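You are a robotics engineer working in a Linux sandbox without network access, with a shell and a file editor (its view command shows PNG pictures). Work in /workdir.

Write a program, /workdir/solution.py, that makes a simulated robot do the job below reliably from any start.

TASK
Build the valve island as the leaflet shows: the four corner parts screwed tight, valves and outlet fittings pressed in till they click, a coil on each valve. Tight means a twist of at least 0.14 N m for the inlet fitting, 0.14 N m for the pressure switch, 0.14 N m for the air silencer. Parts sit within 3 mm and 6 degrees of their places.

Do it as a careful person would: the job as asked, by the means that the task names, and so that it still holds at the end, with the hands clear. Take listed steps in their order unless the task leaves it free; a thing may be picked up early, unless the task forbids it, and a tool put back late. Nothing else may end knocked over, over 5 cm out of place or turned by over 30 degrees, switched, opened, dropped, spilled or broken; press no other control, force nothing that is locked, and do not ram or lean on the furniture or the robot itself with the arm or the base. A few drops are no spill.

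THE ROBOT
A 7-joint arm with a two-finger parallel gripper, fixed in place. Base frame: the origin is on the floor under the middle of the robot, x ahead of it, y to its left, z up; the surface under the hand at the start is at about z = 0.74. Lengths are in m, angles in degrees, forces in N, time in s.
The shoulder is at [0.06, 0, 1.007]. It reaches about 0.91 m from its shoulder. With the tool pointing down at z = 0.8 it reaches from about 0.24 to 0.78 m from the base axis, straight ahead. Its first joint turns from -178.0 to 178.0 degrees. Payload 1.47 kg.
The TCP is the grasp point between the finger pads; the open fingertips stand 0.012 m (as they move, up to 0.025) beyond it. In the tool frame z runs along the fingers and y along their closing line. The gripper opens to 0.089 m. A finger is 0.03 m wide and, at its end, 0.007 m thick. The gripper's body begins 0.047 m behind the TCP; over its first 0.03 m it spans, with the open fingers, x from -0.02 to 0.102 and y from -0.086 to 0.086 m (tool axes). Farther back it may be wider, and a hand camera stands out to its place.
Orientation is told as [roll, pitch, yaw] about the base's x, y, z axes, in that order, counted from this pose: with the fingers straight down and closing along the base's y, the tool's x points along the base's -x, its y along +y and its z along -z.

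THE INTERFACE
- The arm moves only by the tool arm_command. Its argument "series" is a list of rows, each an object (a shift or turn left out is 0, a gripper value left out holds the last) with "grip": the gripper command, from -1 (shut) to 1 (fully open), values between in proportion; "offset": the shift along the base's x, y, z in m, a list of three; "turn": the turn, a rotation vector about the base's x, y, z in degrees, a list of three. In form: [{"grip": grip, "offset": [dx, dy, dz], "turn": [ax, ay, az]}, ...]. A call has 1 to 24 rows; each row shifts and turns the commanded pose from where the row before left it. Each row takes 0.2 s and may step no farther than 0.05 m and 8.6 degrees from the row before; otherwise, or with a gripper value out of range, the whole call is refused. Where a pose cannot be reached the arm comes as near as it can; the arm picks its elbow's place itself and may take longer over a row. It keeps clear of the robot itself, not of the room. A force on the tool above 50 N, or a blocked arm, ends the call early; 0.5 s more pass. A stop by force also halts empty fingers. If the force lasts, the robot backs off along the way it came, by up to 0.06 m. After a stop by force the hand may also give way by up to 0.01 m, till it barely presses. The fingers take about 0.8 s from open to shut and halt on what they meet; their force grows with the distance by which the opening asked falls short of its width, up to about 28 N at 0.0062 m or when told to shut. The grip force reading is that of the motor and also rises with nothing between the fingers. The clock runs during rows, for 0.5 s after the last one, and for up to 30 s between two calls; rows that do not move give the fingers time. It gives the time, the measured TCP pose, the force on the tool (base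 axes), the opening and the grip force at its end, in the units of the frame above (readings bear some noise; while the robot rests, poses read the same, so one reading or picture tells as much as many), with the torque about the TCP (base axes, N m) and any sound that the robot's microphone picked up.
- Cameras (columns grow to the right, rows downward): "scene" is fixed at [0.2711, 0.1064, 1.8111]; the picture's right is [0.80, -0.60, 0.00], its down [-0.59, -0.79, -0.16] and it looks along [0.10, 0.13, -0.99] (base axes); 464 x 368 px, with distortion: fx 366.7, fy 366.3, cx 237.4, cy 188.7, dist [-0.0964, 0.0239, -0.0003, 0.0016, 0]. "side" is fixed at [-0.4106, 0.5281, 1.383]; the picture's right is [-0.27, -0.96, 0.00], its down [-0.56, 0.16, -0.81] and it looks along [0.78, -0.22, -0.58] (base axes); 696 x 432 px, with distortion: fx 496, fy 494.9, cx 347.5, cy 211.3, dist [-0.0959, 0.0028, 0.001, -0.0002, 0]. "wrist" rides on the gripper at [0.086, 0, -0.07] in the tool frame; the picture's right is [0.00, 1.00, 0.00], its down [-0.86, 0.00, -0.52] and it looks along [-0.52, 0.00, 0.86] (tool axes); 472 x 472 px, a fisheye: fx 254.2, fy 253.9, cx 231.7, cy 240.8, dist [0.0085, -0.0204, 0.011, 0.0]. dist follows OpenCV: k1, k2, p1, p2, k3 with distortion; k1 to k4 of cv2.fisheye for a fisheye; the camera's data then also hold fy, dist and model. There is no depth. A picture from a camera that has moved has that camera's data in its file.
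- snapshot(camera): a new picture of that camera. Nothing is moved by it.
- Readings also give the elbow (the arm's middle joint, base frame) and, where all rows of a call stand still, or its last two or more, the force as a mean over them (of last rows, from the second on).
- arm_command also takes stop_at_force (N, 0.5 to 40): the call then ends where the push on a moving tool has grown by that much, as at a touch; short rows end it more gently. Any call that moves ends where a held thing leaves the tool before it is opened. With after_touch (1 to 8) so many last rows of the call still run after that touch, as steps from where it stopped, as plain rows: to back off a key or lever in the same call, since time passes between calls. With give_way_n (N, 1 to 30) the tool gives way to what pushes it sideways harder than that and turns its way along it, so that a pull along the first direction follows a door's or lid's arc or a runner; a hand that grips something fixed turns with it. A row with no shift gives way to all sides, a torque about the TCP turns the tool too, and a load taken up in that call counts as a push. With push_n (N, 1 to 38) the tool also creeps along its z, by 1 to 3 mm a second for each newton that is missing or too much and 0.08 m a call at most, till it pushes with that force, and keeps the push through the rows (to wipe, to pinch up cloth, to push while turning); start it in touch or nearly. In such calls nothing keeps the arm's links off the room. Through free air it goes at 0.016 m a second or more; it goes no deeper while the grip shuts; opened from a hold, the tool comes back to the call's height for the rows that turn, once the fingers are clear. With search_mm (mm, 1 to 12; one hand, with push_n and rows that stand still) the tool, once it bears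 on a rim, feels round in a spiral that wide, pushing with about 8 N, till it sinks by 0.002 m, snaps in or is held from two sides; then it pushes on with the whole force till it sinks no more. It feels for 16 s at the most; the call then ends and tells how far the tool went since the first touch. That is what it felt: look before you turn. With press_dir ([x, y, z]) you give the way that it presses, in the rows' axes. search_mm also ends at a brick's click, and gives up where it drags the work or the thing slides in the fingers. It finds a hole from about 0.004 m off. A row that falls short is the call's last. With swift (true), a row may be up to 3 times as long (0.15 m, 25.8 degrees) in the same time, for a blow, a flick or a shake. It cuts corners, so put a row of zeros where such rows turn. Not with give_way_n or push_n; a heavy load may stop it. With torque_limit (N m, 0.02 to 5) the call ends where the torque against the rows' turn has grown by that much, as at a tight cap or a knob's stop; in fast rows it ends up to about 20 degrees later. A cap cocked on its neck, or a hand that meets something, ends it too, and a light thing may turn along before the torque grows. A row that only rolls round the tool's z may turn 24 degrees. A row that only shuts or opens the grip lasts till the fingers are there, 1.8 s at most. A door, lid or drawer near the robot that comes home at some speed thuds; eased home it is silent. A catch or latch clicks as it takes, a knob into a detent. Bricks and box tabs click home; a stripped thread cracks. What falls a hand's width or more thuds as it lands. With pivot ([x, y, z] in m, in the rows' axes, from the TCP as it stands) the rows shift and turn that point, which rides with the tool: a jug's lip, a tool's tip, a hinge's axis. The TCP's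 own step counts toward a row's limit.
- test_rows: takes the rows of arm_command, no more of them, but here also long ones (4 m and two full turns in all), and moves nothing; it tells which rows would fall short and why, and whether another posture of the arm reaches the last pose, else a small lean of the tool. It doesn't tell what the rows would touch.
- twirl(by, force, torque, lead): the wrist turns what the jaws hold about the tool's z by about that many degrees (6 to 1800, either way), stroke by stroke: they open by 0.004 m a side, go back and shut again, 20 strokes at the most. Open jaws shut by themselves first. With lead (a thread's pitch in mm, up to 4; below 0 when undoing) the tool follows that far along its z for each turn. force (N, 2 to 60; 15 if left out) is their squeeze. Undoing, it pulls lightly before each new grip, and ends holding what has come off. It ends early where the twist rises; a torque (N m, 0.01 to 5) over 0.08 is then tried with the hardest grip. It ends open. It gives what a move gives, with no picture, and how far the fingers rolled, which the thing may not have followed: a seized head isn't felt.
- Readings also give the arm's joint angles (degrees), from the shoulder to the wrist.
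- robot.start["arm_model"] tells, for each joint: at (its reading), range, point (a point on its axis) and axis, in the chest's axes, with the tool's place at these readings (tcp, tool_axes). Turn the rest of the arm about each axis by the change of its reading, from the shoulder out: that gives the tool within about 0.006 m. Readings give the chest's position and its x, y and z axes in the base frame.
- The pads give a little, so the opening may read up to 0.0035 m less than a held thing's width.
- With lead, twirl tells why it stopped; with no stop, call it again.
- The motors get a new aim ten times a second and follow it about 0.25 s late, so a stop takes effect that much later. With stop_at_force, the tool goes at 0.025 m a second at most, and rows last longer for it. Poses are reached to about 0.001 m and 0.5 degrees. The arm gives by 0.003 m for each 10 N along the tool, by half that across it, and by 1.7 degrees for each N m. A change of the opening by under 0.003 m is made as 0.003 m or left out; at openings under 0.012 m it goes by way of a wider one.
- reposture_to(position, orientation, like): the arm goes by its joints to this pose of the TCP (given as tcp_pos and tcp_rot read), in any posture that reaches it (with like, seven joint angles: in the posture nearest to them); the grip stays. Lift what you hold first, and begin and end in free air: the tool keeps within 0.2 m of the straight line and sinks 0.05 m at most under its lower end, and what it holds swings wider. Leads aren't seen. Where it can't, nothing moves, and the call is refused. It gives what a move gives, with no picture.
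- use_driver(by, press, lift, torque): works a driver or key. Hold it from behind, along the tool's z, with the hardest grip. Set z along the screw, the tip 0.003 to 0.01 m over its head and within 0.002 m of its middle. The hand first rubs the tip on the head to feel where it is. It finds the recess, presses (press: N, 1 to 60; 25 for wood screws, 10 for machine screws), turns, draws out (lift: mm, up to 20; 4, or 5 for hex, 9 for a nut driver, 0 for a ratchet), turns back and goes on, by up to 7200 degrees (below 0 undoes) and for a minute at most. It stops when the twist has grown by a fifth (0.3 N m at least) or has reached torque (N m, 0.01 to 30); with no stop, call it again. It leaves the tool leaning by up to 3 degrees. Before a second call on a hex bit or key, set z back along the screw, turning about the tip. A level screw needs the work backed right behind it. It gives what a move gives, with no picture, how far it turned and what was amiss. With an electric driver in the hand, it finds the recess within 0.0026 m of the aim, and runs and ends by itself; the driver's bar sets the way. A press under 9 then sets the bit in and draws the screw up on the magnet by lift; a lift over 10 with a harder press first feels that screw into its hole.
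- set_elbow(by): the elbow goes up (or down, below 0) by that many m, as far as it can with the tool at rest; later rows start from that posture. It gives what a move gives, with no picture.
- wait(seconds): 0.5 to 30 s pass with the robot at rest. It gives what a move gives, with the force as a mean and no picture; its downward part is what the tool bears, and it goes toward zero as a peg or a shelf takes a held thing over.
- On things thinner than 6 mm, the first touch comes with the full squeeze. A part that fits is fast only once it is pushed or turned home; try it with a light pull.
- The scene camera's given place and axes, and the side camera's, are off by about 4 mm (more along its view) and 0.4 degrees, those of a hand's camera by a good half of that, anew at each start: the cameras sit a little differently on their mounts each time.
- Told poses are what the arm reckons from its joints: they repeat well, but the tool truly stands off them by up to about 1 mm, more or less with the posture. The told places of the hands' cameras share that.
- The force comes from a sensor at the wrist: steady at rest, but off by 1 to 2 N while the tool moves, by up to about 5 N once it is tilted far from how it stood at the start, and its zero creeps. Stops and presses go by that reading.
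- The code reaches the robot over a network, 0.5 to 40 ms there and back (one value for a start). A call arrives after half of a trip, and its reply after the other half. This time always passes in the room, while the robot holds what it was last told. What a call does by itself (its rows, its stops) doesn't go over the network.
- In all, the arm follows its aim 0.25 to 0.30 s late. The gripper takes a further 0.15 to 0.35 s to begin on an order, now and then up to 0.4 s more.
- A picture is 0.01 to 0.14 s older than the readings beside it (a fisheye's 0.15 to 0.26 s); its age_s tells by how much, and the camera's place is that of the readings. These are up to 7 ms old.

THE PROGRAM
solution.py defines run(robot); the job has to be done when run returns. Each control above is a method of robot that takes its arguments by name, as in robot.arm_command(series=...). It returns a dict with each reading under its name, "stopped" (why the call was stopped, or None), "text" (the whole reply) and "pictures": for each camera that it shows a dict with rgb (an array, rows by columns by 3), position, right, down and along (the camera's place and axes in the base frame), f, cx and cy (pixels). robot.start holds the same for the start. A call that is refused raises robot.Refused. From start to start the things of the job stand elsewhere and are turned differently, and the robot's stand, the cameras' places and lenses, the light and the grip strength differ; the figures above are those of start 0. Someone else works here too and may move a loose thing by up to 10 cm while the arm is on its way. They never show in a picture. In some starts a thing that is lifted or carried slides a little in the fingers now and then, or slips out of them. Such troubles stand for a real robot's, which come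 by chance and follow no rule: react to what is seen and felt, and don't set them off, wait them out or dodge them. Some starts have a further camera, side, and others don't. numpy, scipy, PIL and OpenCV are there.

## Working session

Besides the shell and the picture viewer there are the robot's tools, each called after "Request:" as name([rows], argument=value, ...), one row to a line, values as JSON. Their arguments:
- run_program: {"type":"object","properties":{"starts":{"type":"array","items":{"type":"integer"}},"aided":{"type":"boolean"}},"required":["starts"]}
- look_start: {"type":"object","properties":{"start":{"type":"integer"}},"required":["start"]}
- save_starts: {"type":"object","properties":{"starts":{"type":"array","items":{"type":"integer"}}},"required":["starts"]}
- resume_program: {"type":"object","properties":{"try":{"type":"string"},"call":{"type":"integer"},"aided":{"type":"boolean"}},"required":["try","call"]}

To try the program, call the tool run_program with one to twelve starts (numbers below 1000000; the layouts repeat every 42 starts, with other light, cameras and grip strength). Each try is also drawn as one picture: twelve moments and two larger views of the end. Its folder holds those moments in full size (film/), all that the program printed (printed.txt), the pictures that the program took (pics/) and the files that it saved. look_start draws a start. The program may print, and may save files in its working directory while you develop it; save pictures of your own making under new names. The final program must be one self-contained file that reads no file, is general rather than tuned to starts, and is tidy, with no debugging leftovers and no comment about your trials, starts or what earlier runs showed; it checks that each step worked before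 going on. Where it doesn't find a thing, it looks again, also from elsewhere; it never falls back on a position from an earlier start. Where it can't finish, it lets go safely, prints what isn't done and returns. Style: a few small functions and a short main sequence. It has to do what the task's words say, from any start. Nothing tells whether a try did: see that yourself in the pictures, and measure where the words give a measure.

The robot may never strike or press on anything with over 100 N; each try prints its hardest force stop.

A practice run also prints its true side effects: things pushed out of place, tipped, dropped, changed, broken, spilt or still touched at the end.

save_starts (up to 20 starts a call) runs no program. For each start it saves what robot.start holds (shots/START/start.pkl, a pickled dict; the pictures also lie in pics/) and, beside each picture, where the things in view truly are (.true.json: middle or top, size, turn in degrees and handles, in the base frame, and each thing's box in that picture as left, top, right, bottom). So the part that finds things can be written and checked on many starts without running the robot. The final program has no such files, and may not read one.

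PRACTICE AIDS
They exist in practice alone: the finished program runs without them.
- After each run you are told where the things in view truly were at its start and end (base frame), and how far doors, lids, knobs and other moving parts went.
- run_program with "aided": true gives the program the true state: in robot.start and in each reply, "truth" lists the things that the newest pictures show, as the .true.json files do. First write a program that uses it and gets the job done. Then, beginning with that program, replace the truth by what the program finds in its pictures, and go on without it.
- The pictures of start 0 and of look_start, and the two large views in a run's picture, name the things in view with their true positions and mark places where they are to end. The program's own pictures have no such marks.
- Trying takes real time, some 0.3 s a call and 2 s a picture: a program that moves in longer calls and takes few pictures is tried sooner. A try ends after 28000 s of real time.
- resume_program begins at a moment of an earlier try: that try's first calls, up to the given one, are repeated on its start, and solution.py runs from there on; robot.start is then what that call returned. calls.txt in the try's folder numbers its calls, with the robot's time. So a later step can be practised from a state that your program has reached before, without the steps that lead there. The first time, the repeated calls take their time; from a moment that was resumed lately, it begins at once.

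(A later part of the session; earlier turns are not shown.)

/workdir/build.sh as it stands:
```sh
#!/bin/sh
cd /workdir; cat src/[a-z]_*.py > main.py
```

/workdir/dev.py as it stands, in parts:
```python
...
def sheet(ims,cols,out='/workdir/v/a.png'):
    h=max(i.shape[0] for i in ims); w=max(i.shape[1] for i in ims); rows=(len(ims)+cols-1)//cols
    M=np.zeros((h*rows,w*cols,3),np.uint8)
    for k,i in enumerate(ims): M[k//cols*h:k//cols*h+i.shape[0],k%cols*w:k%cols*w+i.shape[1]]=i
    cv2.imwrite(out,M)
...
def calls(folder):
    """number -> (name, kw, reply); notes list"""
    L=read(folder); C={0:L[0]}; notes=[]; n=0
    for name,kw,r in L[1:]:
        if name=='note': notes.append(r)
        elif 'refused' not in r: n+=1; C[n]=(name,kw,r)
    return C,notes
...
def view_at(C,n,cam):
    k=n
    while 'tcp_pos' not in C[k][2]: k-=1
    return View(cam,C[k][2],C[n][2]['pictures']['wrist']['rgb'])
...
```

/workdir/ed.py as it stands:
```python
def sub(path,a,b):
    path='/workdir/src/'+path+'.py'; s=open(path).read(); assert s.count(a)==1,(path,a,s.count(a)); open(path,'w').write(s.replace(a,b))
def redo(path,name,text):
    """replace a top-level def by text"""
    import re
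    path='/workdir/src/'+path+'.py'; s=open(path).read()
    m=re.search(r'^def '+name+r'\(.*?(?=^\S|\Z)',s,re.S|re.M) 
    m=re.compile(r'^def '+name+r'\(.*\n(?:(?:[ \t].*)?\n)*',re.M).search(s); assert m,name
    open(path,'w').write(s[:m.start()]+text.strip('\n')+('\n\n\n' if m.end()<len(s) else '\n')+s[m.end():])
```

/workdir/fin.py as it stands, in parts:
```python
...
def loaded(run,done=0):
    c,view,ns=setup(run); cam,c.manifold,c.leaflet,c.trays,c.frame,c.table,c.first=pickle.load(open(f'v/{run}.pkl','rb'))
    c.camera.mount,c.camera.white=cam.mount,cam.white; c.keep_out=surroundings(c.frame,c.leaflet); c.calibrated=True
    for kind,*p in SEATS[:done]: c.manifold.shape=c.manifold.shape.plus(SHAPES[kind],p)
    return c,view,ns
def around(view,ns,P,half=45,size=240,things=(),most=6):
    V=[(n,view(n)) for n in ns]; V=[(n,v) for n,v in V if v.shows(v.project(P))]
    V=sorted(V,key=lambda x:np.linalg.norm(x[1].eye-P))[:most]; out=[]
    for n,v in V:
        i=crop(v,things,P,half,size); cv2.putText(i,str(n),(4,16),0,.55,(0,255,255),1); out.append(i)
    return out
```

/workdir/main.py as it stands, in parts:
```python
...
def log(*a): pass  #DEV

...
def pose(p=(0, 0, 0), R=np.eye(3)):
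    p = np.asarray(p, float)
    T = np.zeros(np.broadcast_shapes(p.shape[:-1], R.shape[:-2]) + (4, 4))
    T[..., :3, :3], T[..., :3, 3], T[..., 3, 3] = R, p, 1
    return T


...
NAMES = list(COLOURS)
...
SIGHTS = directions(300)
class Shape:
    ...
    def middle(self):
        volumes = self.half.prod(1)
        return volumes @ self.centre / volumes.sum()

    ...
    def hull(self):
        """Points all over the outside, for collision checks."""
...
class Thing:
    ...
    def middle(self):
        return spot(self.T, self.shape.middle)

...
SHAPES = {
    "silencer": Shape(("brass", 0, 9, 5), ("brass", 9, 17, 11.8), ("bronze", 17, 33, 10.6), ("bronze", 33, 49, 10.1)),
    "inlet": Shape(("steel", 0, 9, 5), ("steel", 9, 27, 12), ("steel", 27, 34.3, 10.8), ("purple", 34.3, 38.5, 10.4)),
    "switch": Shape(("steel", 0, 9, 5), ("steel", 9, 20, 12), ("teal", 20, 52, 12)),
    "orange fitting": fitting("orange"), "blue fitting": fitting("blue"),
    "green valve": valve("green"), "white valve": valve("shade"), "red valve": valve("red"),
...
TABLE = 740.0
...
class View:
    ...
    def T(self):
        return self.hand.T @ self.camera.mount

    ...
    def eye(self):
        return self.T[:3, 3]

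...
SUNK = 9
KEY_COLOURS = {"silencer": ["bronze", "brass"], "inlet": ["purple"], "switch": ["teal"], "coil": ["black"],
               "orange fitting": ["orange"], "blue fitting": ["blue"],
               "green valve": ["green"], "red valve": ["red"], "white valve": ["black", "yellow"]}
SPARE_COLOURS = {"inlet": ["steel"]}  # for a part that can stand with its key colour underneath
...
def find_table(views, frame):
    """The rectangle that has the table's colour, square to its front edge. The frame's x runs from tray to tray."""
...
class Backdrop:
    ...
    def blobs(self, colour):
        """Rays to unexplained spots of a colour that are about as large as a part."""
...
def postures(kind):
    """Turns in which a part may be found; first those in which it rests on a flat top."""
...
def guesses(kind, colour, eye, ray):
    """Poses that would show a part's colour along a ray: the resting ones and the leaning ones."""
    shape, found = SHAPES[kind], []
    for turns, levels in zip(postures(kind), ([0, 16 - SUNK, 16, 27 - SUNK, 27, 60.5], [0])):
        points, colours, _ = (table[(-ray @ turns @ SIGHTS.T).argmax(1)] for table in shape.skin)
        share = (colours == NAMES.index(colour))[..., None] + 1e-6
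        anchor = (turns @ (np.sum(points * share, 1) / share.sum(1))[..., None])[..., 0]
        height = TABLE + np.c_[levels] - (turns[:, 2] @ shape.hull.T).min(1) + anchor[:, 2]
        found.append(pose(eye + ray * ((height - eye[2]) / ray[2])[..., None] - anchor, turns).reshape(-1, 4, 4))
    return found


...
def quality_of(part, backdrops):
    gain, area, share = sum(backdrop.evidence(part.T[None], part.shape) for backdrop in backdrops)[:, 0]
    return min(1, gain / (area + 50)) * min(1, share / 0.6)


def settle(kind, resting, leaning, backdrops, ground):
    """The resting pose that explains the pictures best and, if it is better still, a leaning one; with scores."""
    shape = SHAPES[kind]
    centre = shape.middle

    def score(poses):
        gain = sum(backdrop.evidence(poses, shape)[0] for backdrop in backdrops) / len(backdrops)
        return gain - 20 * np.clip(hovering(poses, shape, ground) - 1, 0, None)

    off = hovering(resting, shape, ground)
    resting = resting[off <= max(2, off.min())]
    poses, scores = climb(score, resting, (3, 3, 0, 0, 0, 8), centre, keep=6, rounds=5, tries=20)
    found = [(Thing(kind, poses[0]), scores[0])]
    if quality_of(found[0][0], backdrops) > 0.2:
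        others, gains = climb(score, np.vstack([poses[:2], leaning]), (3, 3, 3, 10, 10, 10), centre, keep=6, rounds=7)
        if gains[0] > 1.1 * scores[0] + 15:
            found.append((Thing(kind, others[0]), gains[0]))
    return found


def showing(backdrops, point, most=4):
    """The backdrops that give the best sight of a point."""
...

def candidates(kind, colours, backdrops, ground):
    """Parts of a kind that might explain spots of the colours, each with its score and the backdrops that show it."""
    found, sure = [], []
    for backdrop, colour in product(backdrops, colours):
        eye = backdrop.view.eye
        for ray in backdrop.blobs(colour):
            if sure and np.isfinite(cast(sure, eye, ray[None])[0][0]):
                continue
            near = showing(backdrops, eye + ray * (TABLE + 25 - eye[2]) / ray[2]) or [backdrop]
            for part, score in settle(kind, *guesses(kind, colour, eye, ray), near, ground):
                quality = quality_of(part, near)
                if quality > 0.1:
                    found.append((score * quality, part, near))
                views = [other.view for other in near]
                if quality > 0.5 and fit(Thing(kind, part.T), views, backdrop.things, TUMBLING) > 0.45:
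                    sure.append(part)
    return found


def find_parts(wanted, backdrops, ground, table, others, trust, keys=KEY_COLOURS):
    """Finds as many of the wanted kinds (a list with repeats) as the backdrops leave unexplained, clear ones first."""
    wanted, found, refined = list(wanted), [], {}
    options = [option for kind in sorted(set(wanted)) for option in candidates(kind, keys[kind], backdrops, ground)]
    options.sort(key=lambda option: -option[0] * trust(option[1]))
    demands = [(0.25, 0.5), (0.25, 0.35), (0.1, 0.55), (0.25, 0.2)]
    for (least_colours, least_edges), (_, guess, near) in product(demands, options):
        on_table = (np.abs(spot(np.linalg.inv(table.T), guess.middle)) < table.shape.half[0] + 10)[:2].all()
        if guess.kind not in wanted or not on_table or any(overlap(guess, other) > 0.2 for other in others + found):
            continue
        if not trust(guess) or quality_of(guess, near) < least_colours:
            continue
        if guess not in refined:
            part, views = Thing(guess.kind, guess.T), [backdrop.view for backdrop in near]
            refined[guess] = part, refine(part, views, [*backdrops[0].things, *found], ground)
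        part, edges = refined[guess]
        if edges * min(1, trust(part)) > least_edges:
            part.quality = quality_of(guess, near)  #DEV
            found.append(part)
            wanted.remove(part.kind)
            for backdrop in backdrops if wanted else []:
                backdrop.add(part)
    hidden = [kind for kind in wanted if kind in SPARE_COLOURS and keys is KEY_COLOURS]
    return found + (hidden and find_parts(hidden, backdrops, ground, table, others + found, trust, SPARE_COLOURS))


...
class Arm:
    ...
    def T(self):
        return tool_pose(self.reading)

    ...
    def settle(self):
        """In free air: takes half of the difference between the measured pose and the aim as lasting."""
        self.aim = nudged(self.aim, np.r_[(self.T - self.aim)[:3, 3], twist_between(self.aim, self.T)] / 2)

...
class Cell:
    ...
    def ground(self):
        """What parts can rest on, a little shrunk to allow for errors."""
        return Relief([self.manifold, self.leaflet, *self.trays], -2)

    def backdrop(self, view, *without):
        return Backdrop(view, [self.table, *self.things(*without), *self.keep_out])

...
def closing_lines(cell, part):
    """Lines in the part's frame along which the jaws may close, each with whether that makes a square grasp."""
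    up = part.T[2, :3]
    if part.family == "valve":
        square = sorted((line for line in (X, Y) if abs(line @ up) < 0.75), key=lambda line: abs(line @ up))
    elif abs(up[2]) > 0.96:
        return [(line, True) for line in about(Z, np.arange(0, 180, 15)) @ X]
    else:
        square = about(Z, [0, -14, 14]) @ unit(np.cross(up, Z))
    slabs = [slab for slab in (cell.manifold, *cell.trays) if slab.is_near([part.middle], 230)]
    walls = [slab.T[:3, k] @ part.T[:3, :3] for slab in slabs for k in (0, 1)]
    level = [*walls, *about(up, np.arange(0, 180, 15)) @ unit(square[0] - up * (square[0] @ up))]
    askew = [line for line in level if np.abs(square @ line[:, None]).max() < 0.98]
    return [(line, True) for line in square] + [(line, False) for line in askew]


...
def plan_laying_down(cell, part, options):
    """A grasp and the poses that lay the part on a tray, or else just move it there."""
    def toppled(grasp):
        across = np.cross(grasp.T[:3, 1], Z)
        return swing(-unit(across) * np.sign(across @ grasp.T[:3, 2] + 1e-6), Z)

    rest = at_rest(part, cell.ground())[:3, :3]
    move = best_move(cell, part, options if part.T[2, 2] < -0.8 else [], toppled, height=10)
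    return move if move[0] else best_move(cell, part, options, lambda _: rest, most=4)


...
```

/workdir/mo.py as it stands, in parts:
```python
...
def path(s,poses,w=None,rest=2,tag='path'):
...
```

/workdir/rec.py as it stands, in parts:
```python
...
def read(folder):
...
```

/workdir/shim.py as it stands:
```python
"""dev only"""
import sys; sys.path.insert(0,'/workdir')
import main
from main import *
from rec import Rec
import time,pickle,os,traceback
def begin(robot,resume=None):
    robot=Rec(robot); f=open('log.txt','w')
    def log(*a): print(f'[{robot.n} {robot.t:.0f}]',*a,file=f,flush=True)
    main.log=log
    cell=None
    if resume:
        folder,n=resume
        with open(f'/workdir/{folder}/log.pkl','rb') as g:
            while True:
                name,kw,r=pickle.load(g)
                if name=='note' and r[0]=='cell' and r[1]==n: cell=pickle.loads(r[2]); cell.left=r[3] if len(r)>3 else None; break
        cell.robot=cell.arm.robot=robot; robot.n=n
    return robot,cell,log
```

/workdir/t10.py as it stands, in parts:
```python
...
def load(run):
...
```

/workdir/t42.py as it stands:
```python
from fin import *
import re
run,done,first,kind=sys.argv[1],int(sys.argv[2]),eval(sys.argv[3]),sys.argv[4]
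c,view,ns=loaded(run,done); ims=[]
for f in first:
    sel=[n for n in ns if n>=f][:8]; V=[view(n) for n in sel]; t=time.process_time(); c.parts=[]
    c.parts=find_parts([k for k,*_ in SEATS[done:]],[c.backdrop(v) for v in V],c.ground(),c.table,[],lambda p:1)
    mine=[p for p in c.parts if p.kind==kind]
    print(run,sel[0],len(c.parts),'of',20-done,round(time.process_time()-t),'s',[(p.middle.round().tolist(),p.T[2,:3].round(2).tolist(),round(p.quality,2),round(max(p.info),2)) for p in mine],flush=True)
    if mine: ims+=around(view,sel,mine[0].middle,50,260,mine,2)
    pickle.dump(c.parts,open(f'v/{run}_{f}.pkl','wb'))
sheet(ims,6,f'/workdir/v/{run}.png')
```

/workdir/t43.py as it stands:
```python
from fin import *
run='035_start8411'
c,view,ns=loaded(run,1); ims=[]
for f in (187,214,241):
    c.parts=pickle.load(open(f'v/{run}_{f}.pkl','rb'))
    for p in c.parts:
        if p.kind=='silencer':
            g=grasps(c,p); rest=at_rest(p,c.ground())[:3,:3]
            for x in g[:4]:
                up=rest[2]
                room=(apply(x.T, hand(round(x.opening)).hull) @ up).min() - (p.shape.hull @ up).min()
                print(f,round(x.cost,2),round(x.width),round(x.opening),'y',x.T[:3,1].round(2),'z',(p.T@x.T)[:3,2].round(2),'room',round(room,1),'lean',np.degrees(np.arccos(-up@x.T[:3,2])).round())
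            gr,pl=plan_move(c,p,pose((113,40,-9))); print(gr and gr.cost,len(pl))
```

```bash
cd /workdir && cat > e1.py <<'EOF'
from ed import *
sub('f_plan','''    return [(line, True) for line in square] + [(line, False) for line in askew]''','''    return [(line, True) for line in square] + [(line, False) for line in [square[0], *askew]]''')
sub('f_plan','''lambda _: rest, most=4)''','''lambda _: rest, most=4, height=15)''')
EOF
python e1.py && ./build.sh; export OMP_NUM_THREADS=1 OPENBLAS_NUM_THREADS=1 MALLOC_MMAP_THRESHOLD_=1000000000 MALLOC_TRIM_THRESHOLD_=2000000000; python t43.py; cat t33.py
```

```text
187 1.92 49 53 y [-0.32  0.44  0.84] z [-0.19  0.29 -0.94] room -8.5 lean 31.0
187 1.92 49 53 y [ 0.32 -0.44 -0.84] z [-0.19  0.29 -0.94] room -8.5 lean 31.0
1.91753978771283 61
214 2.03 49 55 y [-0.44  0.32  0.84] z [-0.18  0.29 -0.94] room -8.5 lean 31.0
214 2.03 49 55 y [ 0.44 -0.32 -0.84] z [-0.18  0.29 -0.94] room -8.5 lean 31.0
2.0330351380047267 61
241 1.52 50 62 y [-0.49 -0.09  0.87] z [-0. -0. -1.] room -8.3 lean 30.0
241 1.54 50 62 y [-0.49 -0.09  0.87] z [-0. -0. -1.] room -8.3 lean 30.0
241 1.55 50 62 y [-0.49 -0.09  0.87] z [-0. -0. -1.] room -8.3 lean 30.0
241 1.61 50 62 y [ 0.49  0.09 -0.87] z [-0. -0. -1.] room -8.3 lean 30.0
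1.517136346898154 69
from dev import *
cells,out,total=pickle.load(open('v/drops.pkl','rb'))
for c,_ in cells: c.keep_out=surroundings(c.frame,c.leaflet)
which=eval(sys.argv[1]); stuck=[]
def any_grasp(c,part):
    for play,grow in ((6,3),(3,1),(2,0)):
        r=c.relief(grow,part)
        for line in closing_lines(c,part):
            f=feasible(c,part,sorted(grasps_along(part,*line,play,r),key=lambda g:g.cost)[:40])
            if f: return play,f[0]
for n in which:
    i,kind,T=out[n]; c=cells[i][0]; part=Thing(kind,T); c.parts.append(part); t=time.process_time()
    g=any_grasp(c,part); c.parts.remove(part)
    near=[round(np.linalg.norm(o.middle-part.middle)) for o in c.parts if o.is_near([part.middle],75)]
    if not g: stuck.append(n); print(n,kind,'up',T[2,:3].round(2),'z',round(part.middle[2]),'man',spot(np.linalg.inv(c.manifold.T),part.middle)[:2].round(),len(c.manifold.shape.half),'leaf',spot(np.linalg.inv(c.keep_out[2].T),part.middle)[:2].round(),'r',round(to_polar(pose(part.middle))[1]),near,round(time.process_time()-t,1),flush=True)
print('stuck',stuck,len(which))
```

```bash
cd /workdir && cat > t44.py <<'EOF'
from fin import *
run='035_start8409'
c,view,ns=loaded(run,10); ims=[]
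c.parts=pickle.load(open(f'v/{run}_692.pkl','rb')) if os.path.exists(f'v/{run}_692.pkl') else []
print([(p.kind,p.middle.round(),p.T[:3,:3].round(2)) for p in c.parts if p.kind=='green valve'])
print([n for n in ns if n>540][:70])
EOF
export OMP_NUM_THREADS=1 OPENBLAS_NUM_THREADS=1 MALLOC_MMAP_THRESHOLD_=1000000000 MALLOC_TRIM_THRESHOLD_=2000000000; python t44.py; ls v/035_start8409*
```

```text
[]
[541, 543, 545, 547, 549, 551, 553, 555, 557, 559, 561, 563, 565, 568, 570, 572, 574, 576, 578, 580, 582, 584, 586, 588, 590, 592, 595, 599, 601, 603, 605, 607, 609, 611, 613, 615, 617, 619, 621, 624, 628, 630, 632, 634, 636, 638, 640, 642, 644, 646, 648, 650, 653, 655, 657, 659, 661, 663, 665, 667, 669, 671, 673, 675, 679, 682, 684, 686, 688, 690]
v/035_start8409.pkl
v/035_start8409_551.pkl
v/035_start8409_578.pkl
v/035_start8409_607.pkl
```

```bash
cd /workdir && export OMP_NUM_THREADS=1 OPENBLAS_NUM_THREADS=1 MALLOC_MMAP_THRESHOLD_=1000000000 MALLOC_TRIM_THRESHOLD_=2000000000; cat runs/035_start8409/printed.txt; sed -n '660,720p' runs/035_start8409/calls.txt | cut -c1-100 | grep -n snapshot | head -40;  python t42.py 035_start8409 10 "[692]" "green valve"
```

```text
Looking round again: the part slipped out of the jaws.
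Looking round again: no green valve was found.
Looking round again: no green valve was found.
Looking round again: no green valve was found.
Looking round again: no green valve was found.
Looking round again: no green valve was found.
The valve island is built.
2:661 1705.3 s snapshot
4:663 1711.5 s snapshot
6:665 1713.7 s snapshot
8:667 1715.8 s snapshot
10:669 1717.7 s snapshot
12:671 1719.6 s snapshot
14:673 1721.5 s snapshot
16:675 1723.7 s snapshot
20:679 1728.2 s snapshot
23:682 1751.5 s snapshot
25:684 1756.0 s snapshot
27:686 1757.9 s snapshot
29:688 1760.0 s snapshot
31:690 1761.8 s snapshot
33:692 1768.5 s snapshot
35:694 1770.6 s snapshot
37:696 1772.7 s snapshot
39:698 1774.7 s snapshot
41:700 1776.6 s snapshot
43:702 1778.5 s snapshot
45:704 1780.7 s snapshot
47:706 1782.8 s snapshot
49:708 1810.4 s snapshot
51:710 1812.4 s snapshot
56:715 1820.9 s snapshot
035_start8409 692 10 of 10 27 s [([269.0, 401.0, 779.0], [0.01, 0.25, -0.97], np.float64(0.86), 0.65)]
```

```bash
cd /workdir && cat > t44.py <<'EOF'
from fin import *
run='035_start8409'
c,view,ns=loaded(run,10); ims=[]
c.parts=pickle.load(open(f'v/{run}_692.pkl','rb'))
p=[p for p in c.parts if p.kind=='green valve'][0]; c.parts=[]
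print(p.T.round(2))
for f in (551,578,607,636,661,692):
    sel=[n for n in ns if n>=f][:8]; V=[view(n) for n in sel]; B=[c.backdrop(v) for v in V]
    near=showing(B,p.middle)
    print(f,'q',round(quality_of(p,near),2),'n',len(near))
    for col in ('green','black'):
        k=0
        for b in B:
            for ray in b.blobs(col):
                d=np.linalg.norm(np.cross(ray/np.linalg.norm(ray),p.middle-b.view.eye))
                if d<45:
                    k+=1
                    if col=='green':
                        r=settle('green valve',*guesses('green valve',col,b.view.eye,ray),near,c.ground())
                        print('   ',col,round(d),[(round(s),round(quality_of(q,near),2),q.T[2,:3].round(1).tolist()) for q,s in r])
        print(col,k)
    ims+=around(view,sel,p.middle,60,230,[],2)
sheet(ims,6,'/workdir/v/a.png')
EOF
export OMP_NUM_THREADS=1 OPENBLAS_NUM_THREADS=1 MALLOC_MMAP_THRESHOLD_=1000000000 MALLOC_TRIM_THRESHOLD_=2000000000; python t44.py
```

```text
[[ 9.3000e-01 -3.6000e-01 -9.0000e-02  2.7163e+02]
 [-3.7000e-01 -9.0000e-01 -2.4000e-01  4.0763e+02]
 [ 1.0000e-02  2.5000e-01 -9.7000e-01  8.0432e+02]
 [ 0.0000e+00  0.0000e+00  0.0000e+00  1.0000e+00]]
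551 q 0.81 n 4
    green 13 [(57, np.float64(0.03), [0.0, 0.0, 1.0])]
    green 9 [(120, np.float64(0.08), [0.0, -1.0, 0.0])]
    green 13 [(272, np.float64(0.14), [0.0, -1.0, 0.0])]
    green 11 [(58, np.float64(0.02), [-1.0, 0.0, 0.0])]
    green 11 [(26, np.float64(0.02), [1.0, 0.0, 0.0])]
    green 16 [(165, np.float64(0.08), [0.0, 0.0, 1.0])]
green 6
black 9
578 q 0.8 n 4
    green 24 [(-287, np.float64(-0.12), [1.0, 0.0, 0.0])]
    green 12 [(-17, np.float64(-0.01), [0.0, -1.0, 0.0])]
    green 12 [(239, np.float64(0.14), [0.0, -1.0, 0.0])]
    green 10 [(174, np.float64(0.09), [0.0, 0.0, 1.0])]
    green 11 [(-16, np.float64(0.0), [1.0, 0.0, 0.0])]
    green 11 [(-26, np.float64(-0.01), [-1.0, 0.0, 0.0])]
green 6
black 11
607 q 0.85 n 4
    green 22 [(72, np.float64(0.03), [-1.0, 0.0, 0.0])]
    green 10 [(370, np.float64(0.15), [1.0, 0.0, 0.0])]
    green 13 [(423, np.float64(0.17), [1.0, 0.0, 0.0])]
    green 11 [(311, np.float64(0.13), [1.0, 0.0, 0.0])]
    green 10 [(329, np.float64(0.13), [1.0, 0.0, 0.0])]
    green 14 [(324, np.float64(0.13), [1.0, 0.0, 0.0])]
green 6
black 9
636 q 0.82 n 4
    green 14 [(13, np.float64(0.01), [-1.0, 0.0, 0.0])]
    green 9 [(114, np.float64(0.07), [0.0, 1.0, 0.0])]
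    green 13 [(274, np.float64(0.15), [0.0, -1.0, 0.0])]
    green 11 [(45, np.float64(0.02), [-1.0, 0.0, 0.0])]
    green 11 [(162, np.float64(0.08), [0.0, 0.0, 1.0])]
    green 16 [(169, np.float64(0.09), [0.0, 0.0, 1.0])]
green 6
black 9
661 q 0.81 n 4
    green 27 [(241, np.float64(0.13), [0.0, -1.0, 0.0])]
    green 24 [(-217, np.float64(-0.09), [-1.0, 0.0, 0.0])]
    green 12 [(-12, np.float64(-0.01), [0.0, -1.0, 0.0])]
    green 13 [(249, np.float64(0.13), [0.0, -1.0, 0.0])]
    green 10 [(51, np.float64(0.02), [1.0, 0.0, 0.0])]
    green 11 [(50, np.float64(0.02), [1.0, 0.0, 0.0])]
    green 11 [(28, np.float64(0.01), [1.0, 0.0, 0.0])]
green 7
black 12
692 q 0.85 n 4
    green 22 [(41, np.float64(0.02), [-1.0, 0.0, 0.0])]
    green 10 [(426, np.float64(0.18), [1.0, 0.0, 0.0])]
    green 13 [(416, np.float64(0.17), [1.0, 0.0, 0.0])]
    green 11 [(316, np.float64(0.13), [1.0, 0.0, 0.0])]
    green 10 [(343, np.float64(0.14), [1.0, 0.0, 0.0])]
    green 14 [(344, np.float64(0.14), [1.0, 0.0, 0.0])]
green 6
black 10
```

View /workdir/v/a.png

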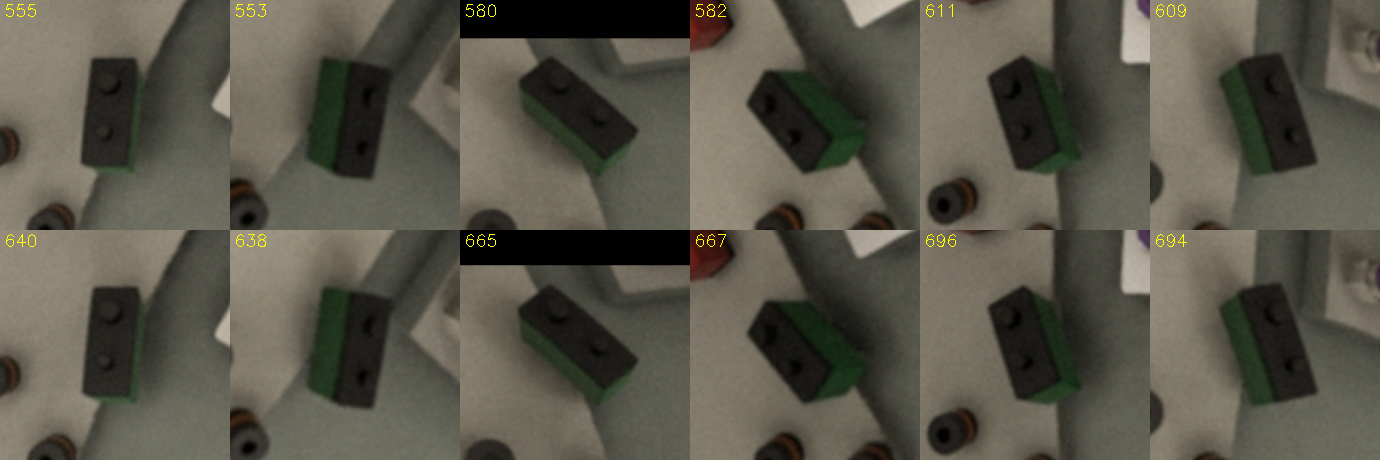

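```bash
cd /workdir && cat > e1.py <<'EOF'
from ed import *
redo('c_find','guesses','''def guesses(kind, colour, eye, ray, thorough):
    """Poses that would show a part's colour along a ray: the resting ones and the leaning ones."""
    shape, found = SHAPES[kind], []
    for turns, levels in zip(postures(kind), ([0, 16 - SUNK, 16, 27 - SUNK, 27, 60.5], [0, 16, 27] if thorough else [0])):
        points, colours, _ = (table[(-ray @ turns @ SIGHTS.T).argmax(1)] for table in shape.skin)
        share = (colours == NAMES.index(colour))[..., None] + 1e-6
        anchor = (turns @ (np.sum(points * share, 1) / share.sum(1))[..., None])[..., 0]
        height = TABLE + np.c_[levels] - (turns[:, 2] @ shape.hull.T).min(1) + anchor[:, 2]
        found.append(pose(eye + ray * ((height - eye[2]) / ray[2])[..., None] - anchor, turns).reshape(-1, 4, 4))
    return found
''')
sub('c_find','''    shape, found = SHAPES[kind], []
    for turns, levels in zip(postures(kind), ([0, 16 - SUNK, 16, 27 - SUNK, 27, 60.5], [0, 16, 27] if thorough else [0])):
''','''    shape, found = SHAPES[kind], []
    grounds = [0, 16 - SUNK, 16, 27 - SUNK, 27, 60.5], [0, 16, 27] if thorough else [0]
    for turns, levels in zip(postures(kind), grounds):
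''')
sub('c_find','def settle(kind, resting, leaning, backdrops, ground):','def settle(kind, resting, leaning, backdrops, ground, thorough):')
sub('c_find','    if quality_of(found[0][0], backdrops) > 0.2:','    if thorough or quality_of(found[0][0], backdrops) > 0.2:')
sub('c_find','''def candidates(kind, colours, backdrops, ground):
    """Parts of a kind that might explain spots of the colours, each with its score and the backdrops that show it."""
    found, sure = [], []
    for backdrop, colour in product(backdrops, colours):
''','''def candidates(kind, backdrops, ground, thorough):
    """Parts of a kind that might explain spots of its colours, each with its score and the backdrops that show it."""
    found, sure = [], []
    for backdrop, colour in product(backdrops, KEY_COLOURS[kind] + thorough * SPARE_COLOURS.get(kind, [])):
''')
sub('c_find','settle(kind, *guesses(kind, colour, eye, ray), near, ground):','settle(kind, *guesses(kind, colour, eye, ray, thorough), near, ground, thorough):')
sub('c_find','''others, trust, keys=KEY_COLOURS):
    """Finds as many of the wanted kinds (a list with repeats) as the backdrops leave unexplained, clear ones first."""
''','''others, trust, thorough=False):
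    """Finds as many of the wanted kinds (a list with repeats) as the backdrops leave unexplained, clear ones first.

    What is still missing then is searched for thoroughly, in odd postures too."""
''')
sub('c_find','candidates(kind, keys[kind], backdrops, ground)]','candidates(kind, backdrops, ground, thorough)]')
sub('c_find','''    hidden = [kind for kind in wanted if kind in SPARE_COLOURS and keys is KEY_COLOURS]
    return found + (hidden and find_parts(hidden, backdrops, ground, table, others + found, trust, SPARE_COLOURS))
''','''    if wanted and not thorough:
        found += find_parts(wanted, backdrops, ground, table, others + found, trust, True)
    return found
''')
EOF
python e1.py && ./build.sh; export OMP_NUM_THREADS=1 OPENBLAS_NUM_THREADS=1 MALLOC_MMAP_THRESHOLD_=1000000000 MALLOC_TRIM_THRESHOLD_=2000000000; (python t42.py 035_start8409 10 "[551,578,607]" "green valve" > o1.txt 2>&1 &  python t42.py 035_start8406 2 "[198,225,252]" "inlet" > o2.txt 2>&1; wait); cat o1.txt o2.txt; grep -n "def climb" -A22 src/*.py
```

```text
035_start8409 551 10 of 10 38 s [([269.0, 401.0, 778.0], [0.02, 0.26, -0.97], np.float64(0.8), 0.63)]
035_start8409 578 10 of 10 24 s [([268.0, 401.0, 779.0], [0.01, 0.27, -0.96], np.float64(0.76), 0.63)]
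035_start8409 607 10 of 10 23 s [([269.0, 401.0, 779.0], [-0.0, 0.25, -0.97], np.float64(0.88), 0.69)]
035_start8406 198 18 of 18 68 s [([806.0, 217.0, 757.0], [0.0, -0.0, -1.0], np.float64(0.46), 0.75)]
035_start8406 225 18 of 18 45 s [([806.0, 218.0, 757.0], [-0.0, 0.0, -1.0], np.float64(0.48), 0.61)]
035_start8406 252 17 of 18 49 s []
src/b_view.py:162:def climb(score, poses, spreads, centre=(0, 0, 0), keep=8, rounds=6, tries=30):
src/b_view.py-163-    """Improves the best of many poses by ever smaller random steps. Gives poses and scores, best first."""
src/b_view.py-164-    values = np.concatenate([score(poses[i:i + 4000]) for i in range(0, len(poses), 4000)])
src/b_view.py-165-    best = np.argsort(-values)[:keep]
src/b_view.py-166-    poses, random = poses[best], np.random.default_rng(0)
src/b_view.py-167-    for k in range(rounds):
src/b_view.py-168-        steps = random.normal(size=(tries, 6)) * spreads * 0.7 ** k
src/b_view.py-169-        steps[0] = 0
src/b_view.py-170-        trials = nudged(poses[:, None], steps, centre)
src/b_view.py-171-        values = score(trials.reshape(-1, 4, 4)).reshape(len(poses), tries)
src/b_view.py-172-        poses = trials[np.arange(len(poses)), values.argmax(1)]
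src/b_view.py-173-    order = np.argsort(-values.max(1))
src/b_view.py-174-    return poses[order], values.max(1)[order]
src/b_view.py-175-
src/b_view.py-176-
src/b_view.py-177-# ---------------------------------------------------------------- finding the manifold, the trays and the leaflet
src/b_view.py-178-
src/b_view.py-179-
src/b_view.py-180-def outline_score(kind, views, band=7):
src/b_view.py-181-    """Scores poses by how much brighter the picture is just inside the thing's top edge than just outside it."""
src/b_view.py-182-    shape = SHAPES[kind]
src/b_view.py-183-    (a, b, c), centre = shape.half[0], shape.centre[0]
src/b_view.py-184-    side = np.repeat([X, Y, -X, -Y], 6, 0)
```

```bash
cd /workdir && cat t6.py; ls v/*.pkl | head -50; cat t40.py
```

```text
"""re-run all surveys of recorded runs"""
from dev import *
import re,sys
for f in sys.argv[1:]:
  C,N=calls(f'runs/{f}'); lines=open(f'runs/{f}/log.txt').read().split('\n')
  for i,n in list(enumerate([int(re.match(r'\[(\d+) ',l)[1]) for l in lines if ' survey ' in l]))[:int(os.environ.get("K",99))]:
    note=[x for x in N if x[0]=='cell' and x[1]==n]
    if not note: continue
    c=pickle.loads(note[0][2]); old=c.parts; c.parts=[]; want=[k for k,*_ in note[0][3]]
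    ns=[k for k in C if C[k][0]=='snapshot' and k<=n]
    c.table=find_table([view_at(C,k,c.camera) for k in (ns[-13:-8] if i else ns[-16:-11])],c.frame)
    t=time.process_time(); new=find_parts(want,[c.backdrop(view_at(C,k,c.camera)) for k in ns[-8:]],c.ground(),c.table,[],lambda p:1)
    d=[(min([np.linalg.norm(p.middle-o.middle) for o in old if o.kind==p.kind] or [999]),p) for p in new]
    print(f,n,len(want),len(old),len(new),round(time.process_time()-t),'s',[(p.kind,round(x),p.middle.round().tolist(),round(p.T[2,2],2),round(p.quality,2),round(max(p.info),2)) for x,p in d if x>2.5 or max(p.info)<0.5],flush=True)
v/035_start8406.pkl
v/035_start8406_198.pkl
v/035_start8406_225.pkl
v/035_start8406_252.pkl
v/035_start8406_254.pkl
v/035_start8409.pkl
v/035_start8409_551.pkl
v/035_start8409_578.pkl
v/035_start8409_607.pkl
v/035_start8409_692.pkl
v/035_start8411.pkl
v/035_start8411_187.pkl
v/035_start8411_214.pkl
v/035_start8411_241.pkl
v/cal_018_start13.pkl
v/cal_018_start15.pkl
v/cal_018_start17.pkl
v/cal_018_start18.pkl
v/cal_018_start19.pkl
v/cal_018_start20.pkl
v/cal_018_start23.pkl
v/cal_018_start34.pkl
v/cal_018_start35.pkl
v/cal_018_start37.pkl
v/cal_018_start43.pkl
v/cal_018_start45.pkl
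v/cal_023_start10.pkl
v/cal_023_start11.pkl
v/cal_023_start12.pkl
v/cal_023_start14.pkl
v/cal_023_start16.pkl
v/cal_023_start21.pkl
v/cal_023_start22.pkl
v/cal_023_start24.pkl
v/cal_023_start25.pkl
v/cal_023_start26.pkl
v/cal_023_start30.pkl
v/cal_023_start9.pkl
v/drops.pkl
v/fine0.pkl
v/fine1.pkl
v/fine5.pkl
v/fine7.pkl
v/g.pkl
v/inhand.pkl
v/inhand_res.pkl
v/inlet.pkl
v/parts0.pkl
v/parts1.pkl
v/parts5.pkl
"""replay look_round of a final run: run, first call of the later look_round, seats done"""
from fin import *
main.log=print
run=sys.argv[1]; c,view,ns=setup(run)
r=Replay(c,view,ns[1:]); c.arm.aim=view(ns[1]).hand.T
az=to_polar(view(ns[1]).hand.T)[0]
views=find_furniture(c,az); calibrate(c,views); print(r.used)
survey(c,[k for k,*_ in SEATS],views); print(c.manifold.T[:3,3])
del c.look; pickle.dump((c.camera,c.manifold,c.leaflet,c.trays,c.frame,c.table,c.parts),open(f'v/{run}.pkl','wb'))
```

```bash
cd /workdir && cat > t45.py <<'EOF'
"""false finds when a part is hidden: one more of each kind is wanted"""
from dev import *
import re,sys
orig=main.find_parts
for f in sys.argv[1:]:
  C,N=calls(f'runs/{f}'); lines=open(f'runs/{f}/log.txt').read().split('\n')
  n=[int(re.match(r'\[(\d+) ',l)[1]) for l in lines if ' survey ' in l][0]
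  note=[x for x in N if x[0]=='cell' and x[1]==n]
  c=pickle.loads(note[0][2]); old=c.parts; c.parts=[]; want=[k for k,*_ in note[0][3]]
  ns=[k for k in C if C[k][0]=='snapshot' and k<=n]
  c.table=find_table([view_at(C,k,c.camera) for k in ns[-16:-11]],c.frame)
  second=[]; times=[]
  def fp(*a):
      t=time.process_time(); r=orig(*a); second.extend(r); times.append(round(time.process_time()-t)); return r
  main.find_parts=fp
  t=time.process_time(); new=orig(want+sorted(set(want)),[c.backdrop(view_at(C,k,c.camera)) for k in ns[-8:]],c.ground(),c.table,[],lambda p:1)
  d=[(min([np.linalg.norm(p.middle-o.middle) for o in old if o.kind==p.kind] or [999]),p) for p in new]
  print(f,len(new),round(time.process_time()-t),times,'s',[(p.kind,p in second,p.middle.round().tolist(),round(p.T[2,2],2),round(p.quality,2),round(max(p.info),2)) for x,p in d if x>2.5],flush=True)
EOF
export OMP_NUM_THREADS=1 OPENBLAS_NUM_THREADS=1 MALLOC_MMAP_THRESHOLD_=1000000000 MALLOC_TRIM_THRESHOLD_=2000000000; L=($(ls runs | grep 029_)); (timeout 400 python t45.py ${L[@]:0:4} > o1.txt 2>&1 & timeout 400 python t45.py ${L[@]:4:4} > o2.txt 2>&1; wait); cat o1.txt o2.txt | sed 's/np.float64//g'
```

```text
029_start270 20 115 [65] s []
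029_start272 21 133 [89] s [('coil', True, [410.0, 659.0, 757.0], (0.7), (0.29), 0.41)]
029_start273 20 101 [65] s []
029_start276 20 129 [73] s []
029_start277 20 97 [57] s []
029_start278 20 112 [71] s []
```

```bash
cd /workdir && cat sol_scratch.py; sed -n '178,192p' runs/035_start8406/calls.txt | cut -c1-170; echo; sed -n '170,182p' runs/035_start8411/calls.txt | cut -c1-170
```

```text
import sys; sys.path.insert(0,'/workdir')
from shim import *
import json,types
def run(robot):
    start,done,count,at=json.load(open('/workdir/resume.json'))
    robot,_,log=begin(robot,None); t0=time.time()
    cell=Cell(types.SimpleNamespace(start=pickle.load(open(f'/workdir/shots/{start}/start.pkl','rb'))))
    cell.robot=cell.arm.robot=robot; robot.note('start0',robot.start.keys().__repr__())
    cell.arm.call('wait',seconds=0.5)
    shape=SHAPES['manifold']
    for kind,*p in SEATS[:done]: shape=shape.plus(SHAPES[kind],p)
    cell.manifold=Thing('manifold',pose([at[0],at[1],TABLE+27],about(Z,at[2])),shape)
    left=SEATS[done:]
    look_round(cell,[k for k,*_ in left]); robot.save(cell,left)
    if count:
        build(cell,left[:count]); free_hand(cell)
    print('t',robot.t,'real',round(time.time()-t0),'cpu',round(time.process_time()))
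178 531.3 s arm_command
179 533.6 s arm_command
180 534.8 s arm_command
181 535.8 s arm_command
182 535.8 s snapshot
183 538.0 s arm_command
184 539.6 s arm_command
185 540.8 s arm_command
186 542.1 s arm_command
187 544.7 s arm_command
188 544.7 s snapshot
189 549.5 s arm_command
190 549.5 s snapshot
191 551.4 s arm_command
192 551.4 s snapshot

170 463.0 s twirl
171 463.9 s arm_command
172 464.9 s arm_command
173 467.7 s arm_command
174 467.7 s snapshot
175 488.0 s arm_command
176 490.4 s arm_command
177 490.5 s snapshot
178 495.4 s arm_command
179 495.4 s snapshot
180 497.2 s arm_command
181 497.3 s snapshot
182 499.3 s arm_command
```

```bash
cd /workdir && echo '[8411,1,1,[397,442,-41]]' > resume.json && cp sol_scratch.py solution.py
```

```text
(no output)
```

Request:
resume_program(try="035_start8411", call=176)

```text
start 8411: the program ran to its end; ended at 792 s after 106 calls; force stops 0; side effects: none; picture: runs/038_start8411/film.png
truly, at the start (base frame, m): valve manifold middle [0.397, 0.442, 0.753], turned -41.0 degrees; solenoid coil middle [0.076, 0.602, 0.767], turned 44.0 degrees; solenoid coil middle [0.023, 0.61, 0.767], turned 26.0 degrees; solenoid coil middle [0.112, 0.646, 0.767], turned 135.0 degrees; solenoid coil middle [0.219, 0.64, 0.767], turned -45.0 degrees; air valve middle [0.136, 0.716, 0.781], turned -45.0 degrees; outlet fitting middle [0.458, 0.189, 0.761], turned -45.0 degrees; outlet fitting middle [0.5, 0.231, 0.761], turned -45.0 degrees; air valve middle [0.193, 0.412, 0.751], turned -140.0 degrees; outlet fitting middle [0.5, 0.146, 0.761], turned -45.0 degrees; outlet fitting middle [0.542, 0.189, 0.761], turned -45.0 degrees; air valve middle [0.178, 0.673, 0.781], turned -45.0 degrees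; outlet fitting middle [0.542, 0.104, 0.761], turned -45.0 degrees; outlet fitting middle [0.502, 0.056, 0.747], turned -147.0 degrees; air valve middle [0.263, 0.588, 0.781], turned -45.0 degrees; outlet fitting middle [0.585, 0.061, 0.761], turned -45.0 degrees
truly, at the end (base frame, m): valve manifold middle [0.397, 0.442, 0.753], turned -41.0 degrees; solenoid coil middle [0.076, 0.602, 0.767], turned 44.0 degrees; solenoid coil middle [0.023, 0.61, 0.767], turned 25.0 degrees; solenoid coil middle [0.111, 0.646, 0.767], turned 135.0 degrees; solenoid coil middle [0.218, 0.64, 0.767], turned -45.0 degrees; air valve middle [0.136, 0.715, 0.781], turned -45.0 degrees; outlet fitting middle [0.458, 0.189, 0.761], turned -45.0 degrees; outlet fitting middle [0.5, 0.231, 0.761], turned -45.0 degrees; air valve middle [0.193, 0.412, 0.751], turned -140.0 degrees; outlet fitting middle [0.5, 0.146, 0.761], turned -45.0 degrees; outlet fitting middle [0.542, 0.189, 0.761], turned -45.0 degrees; air valve middle [0.178, 0.673, 0.781], turned -45.0 degrees; outlet fitting middle [0.542, 0.104, 0.761], turned -45.0 degrees; outlet fitting middle [0.502, 0.056, 0.747], turned -147.0 degrees; air valve middle [0.262, 0.588, 0.781], turned -43.0 degrees; outlet fitting middle [0.585, 0.061, 0.761], turned -45.0 degrees
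t 792.3 real 299 cpu 101
```

```bash
cd /workdir && cut -c1-230 runs/038_start8411/log.txt | head -90; echo '[8406,2,1,[394,274,-38]]' > resume.json
```

```text
[6 495]   options [(0.56, [399.0, 445.0]), (0.31, [370.0, 479.0]), (0.3, [408.0, 431.0])]
[6 495]   options [(1.23, [395.0, 442.0]), (0.63, [426.0, 415.0]), (0.5, [332.0, 497.0])]
[20 522] elbow 13 19.0 [-0.1  0.4  0.3]
[22 524] calibrated 0.9
[38 544]   stations [0.61 0.48 0.48 0.35 0.34]
[38 544] survey 19 of 19 white valve [199, 418, 751] 0.00 q0.76 e0.78; switch [712, 292, 758] -0.20 q0.86 e0.79; inlet [663, 332, 752] -0.00 q0.65 e0.67; silencer [336, 592, 760] -0.49 q0.84 e0.48; orange fitting [505, 61, 747] 0.
[38 544] MOUNT ('silencer', 113, 40, -9)
[38 544]  plan silencer [336. 592. 760.] up -0.49 cost 1.61 False 53 [ 65. 652. 780.  56.   0. -20.] -> [ 78. 529. 795. 145. -28. -12.]
[40 578] elbow 15 -15.7 [-0.1  0.3 -1.1]
[44 582]   merits [1.13 1.06] [np.float64(0.71), np.float64(0.7)]
[44 582]    tipped 0.58 0.41 [336. 593. 760.] [-0.71  0.37 -0.6 ]
[44 582]    tipped 0.58 0.41 [336. 594. 759.] [-0.64  0.34 -0.69]
[44 582]    tipped 0.58 0.25 [336. 591. 764.] [-0.57  0.02 -0.82]
[44 582]    tipped 0.58 0.31 [336. 590. 760.] [-0.72 -0.2  -0.67]
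[44 582]    tipped 0.58 0.41 [337. 592. 762.] [-0.85 -0.13 -0.51]
[44 582]    tipped 0.58 0.28 [334. 592. 760.] [-0.96  0.2  -0.21]
[44 582]   seen silencer [314.9 585.2 775.4] up -0.522 moved 2.7
[44 582]   replan True
[44 582]  plan silencer [337. 592. 761.] up -0.52 cost 1.82 False 53 [ 65. 653. 781. 237.   0.  20.] -> [ 80. 545. 795. 145.  30.  11.]
[49 607]   merits [1.17 1.14] [np.float64(0.83), np.float64(0.79)]
[49 607]    tipped 0.49 0.3 [336. 594. 761.] [-0.7   0.42 -0.58]
[49 607]    tipped 0.49 0.33 [336. 594. 762.] [-0.61  0.33 -0.72]
[49 607]    tipped 0.49 0.39 [336. 592. 762.] [-0.54  0.02 -0.84]
[49 607]    tipped 0.49 0.36 [335. 592. 759.] [-0.66 -0.18 -0.73]
[49 607]    tipped 0.49 0.36 [336. 593. 760.] [-0.84 -0.14 -0.53]
[49 607]    tipped 0.49 0.28 [334. 592. 761.] [-0.94  0.2  -0.27]
[49 607]   seen silencer [314.9 585.3 774.7] up -0.529 moved 1.3
[53 617]   grip 25.6 for 48.9 short 0 F [3.09 4.84 1.71]
[53 617]   held off [-1.81 -3.03  2.14]
[58 629]   set down [ 0.4  0.8 -4.1] F [0.2 0.2 0.9]
[61 634]  plan silencer [161. 528. 768.] up -0.0 cost 0.97 True 36 [ 79. 531. 787.  38.   0. -30.] -> [ 81. 542. 791.  72.   0.  60.]
[65 647]   merits [-0.94  1.3 ] [np.float64(-0.97), np.float64(0.71)]
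[65 647]   seen silencer [180.1 574.5 767.8] up 0.001 moved 38.9
[65 647]   replan False
[65 647]  plan silencer [190. 549. 768.] up 0.0 cost 1.08 True 36 [ 76. 557. 787.  34.   0. -30.] -> [ 81. 542. 791.  72.   0.  60.]
[69 657]   merits [1.06 1.03] [np.float64(0.61), np.float64(0.6)]
[69 657]   seen silencer [180.3 574.5 767.8] up 0.0 moved 0.6
[73 666]   grip 21.6 for 21.0 short 0 F [0.14 1.25 1.6 ]
[73 666]   held off [-0.31 -0.92 -0.12]
[77 672]   in hand 0.59 slid [-0.  -0.   0.8]
[79 676]   set down [-0.4 -0.3 -0.3] F [ 0.7 -0.1  0.8]
[82 681]  plan silencer [160. 527. 783.] up 1.0 cost 0.01 True 33 [ 79. 536. 805. 261.  -0.  -0.] -> []
[87 691]   merits [1.28 1.27] [np.float64(0.67), np.float64(0.67)]
[87 691]   seen silencer [160.6 526.8 756. ] up 1.0 moved 0.5
[91 699]   grip 21.6 for 21.0 short 0 F [0.4  0.21 0.47]
[91 699]   held off [0.03 0.44 0.18]
[95 705]   manifold 0.93 [-0.95 -0.13 -0.04] yaw 0.36
[98 709]   manifold 0.82 [0.62 0.44 0.23] yaw -0.01
[98 709]   in hand 0.26 slid [0. 0. 0.]
[99 710]   over (0, 0) h 10.95 off [ 0.18 -0.36] F [-0.3  0.1 -0. ] 
[100 714]   pushed h 4.85 off [ 0.05 -0.98] F [ 0.7  0.4 -4.2] 
[100 714]   circle [20]
[101 786]   twirl h -0.05 off [-0.42  0.77] F [ 0.6 -0.2 -0.2]  5.7 ['fingers rolled: 1046.0', 'strokes: 8', 'stopped: the twist at the wrist rose to the torque asked for']
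[105 790]   manifold 0.85 [ 0.39 -0.96 -0.41] yaw -0.06
[105 790]   seated 0.56 [ 0.03  0.01 -1.56]
```

Request:
resume_program(try="035_start8406", call=187)

```text
start 8406: the program ran to its end; ended at 903 s after 133 calls; force stops 0; side effects: none; picture: runs/039_start8406/film.png
truly, at the start (base frame, m): valve manifold middle [0.395, 0.274, 0.753], turned -38.0 degrees; solenoid coil middle [0.103, 0.566, 0.767], turned -54.0 degrees; solenoid coil middle [0.158, 0.3, 0.751], turned -36.0 degrees; solenoid coil middle [0.238, 0.394, 0.767], turned 4.0 degrees; solenoid coil middle [0.182, 0.513, 0.767], turned 179.0 degrees; air valve middle [0.167, 0.614, 0.781], turned -45.0 degrees; outlet fitting middle [0.493, 0.083, 0.761], turned -45.0 degrees; outlet fitting middle [0.535, 0.125, 0.761], turned -45.0 degrees; air valve middle [0.252, 0.529, 0.781], turned -45.0 degrees; outlet fitting middle [0.535, 0.04, 0.761], turned -45.0 degrees; outlet fitting middle [0.578, 0.083, 0.761], turned -45.0 degrees; air valve middle [0.399, 0.484, 0.751], turned 51.0 degrees; outlet fitting middle [0.578, -0.002, 0.761], turned -45.0 degrees; outlet fitting middle [0.62, 0.04, 0.761], turned -45.0 degrees; air valve middle [0.295, 0.487, 0.781], turned -45.0 degrees; outlet fitting middle [0.62, -0.045, 0.761], turned -45.0 degrees
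truly, at the end (base frame, m): valve manifold middle [0.394, 0.273, 0.753], turned -37.0 degrees; solenoid coil middle [0.103, 0.566, 0.767], turned -54.0 degrees; solenoid coil middle [0.158, 0.3, 0.751], turned -36.0 degrees; solenoid coil middle [0.238, 0.394, 0.767], turned 4.0 degrees; solenoid coil middle [0.182, 0.513, 0.767], turned 179.0 degrees; air valve middle [0.167, 0.614, 0.781], turned -45.0 degrees; outlet fitting middle [0.493, 0.083, 0.761], turned -45.0 degrees; outlet fitting middle [0.535, 0.125, 0.761], turned -45.0 degrees; air valve middle [0.252, 0.529, 0.781], turned -45.0 degrees; outlet fitting middle [0.535, 0.04, 0.761], turned -45.0 degrees; outlet fitting middle [0.578, 0.083, 0.761], turned -45.0 degrees; air valve middle [0.399, 0.484, 0.751], turned 51.0 degrees; outlet fitting middle [0.578, -0.002, 0.761], turned -45.0 degrees; outlet fitting middle [0.62, 0.04, 0.761], turned -45.0 degrees; air valve middle [0.295, 0.487, 0.781], turned -45.0 degrees; outlet fitting middle [0.62, -0.045, 0.761], turned -45.0 degrees
Looking round again: no inlet was found.
t 903.0 real 324 cpu 126
```

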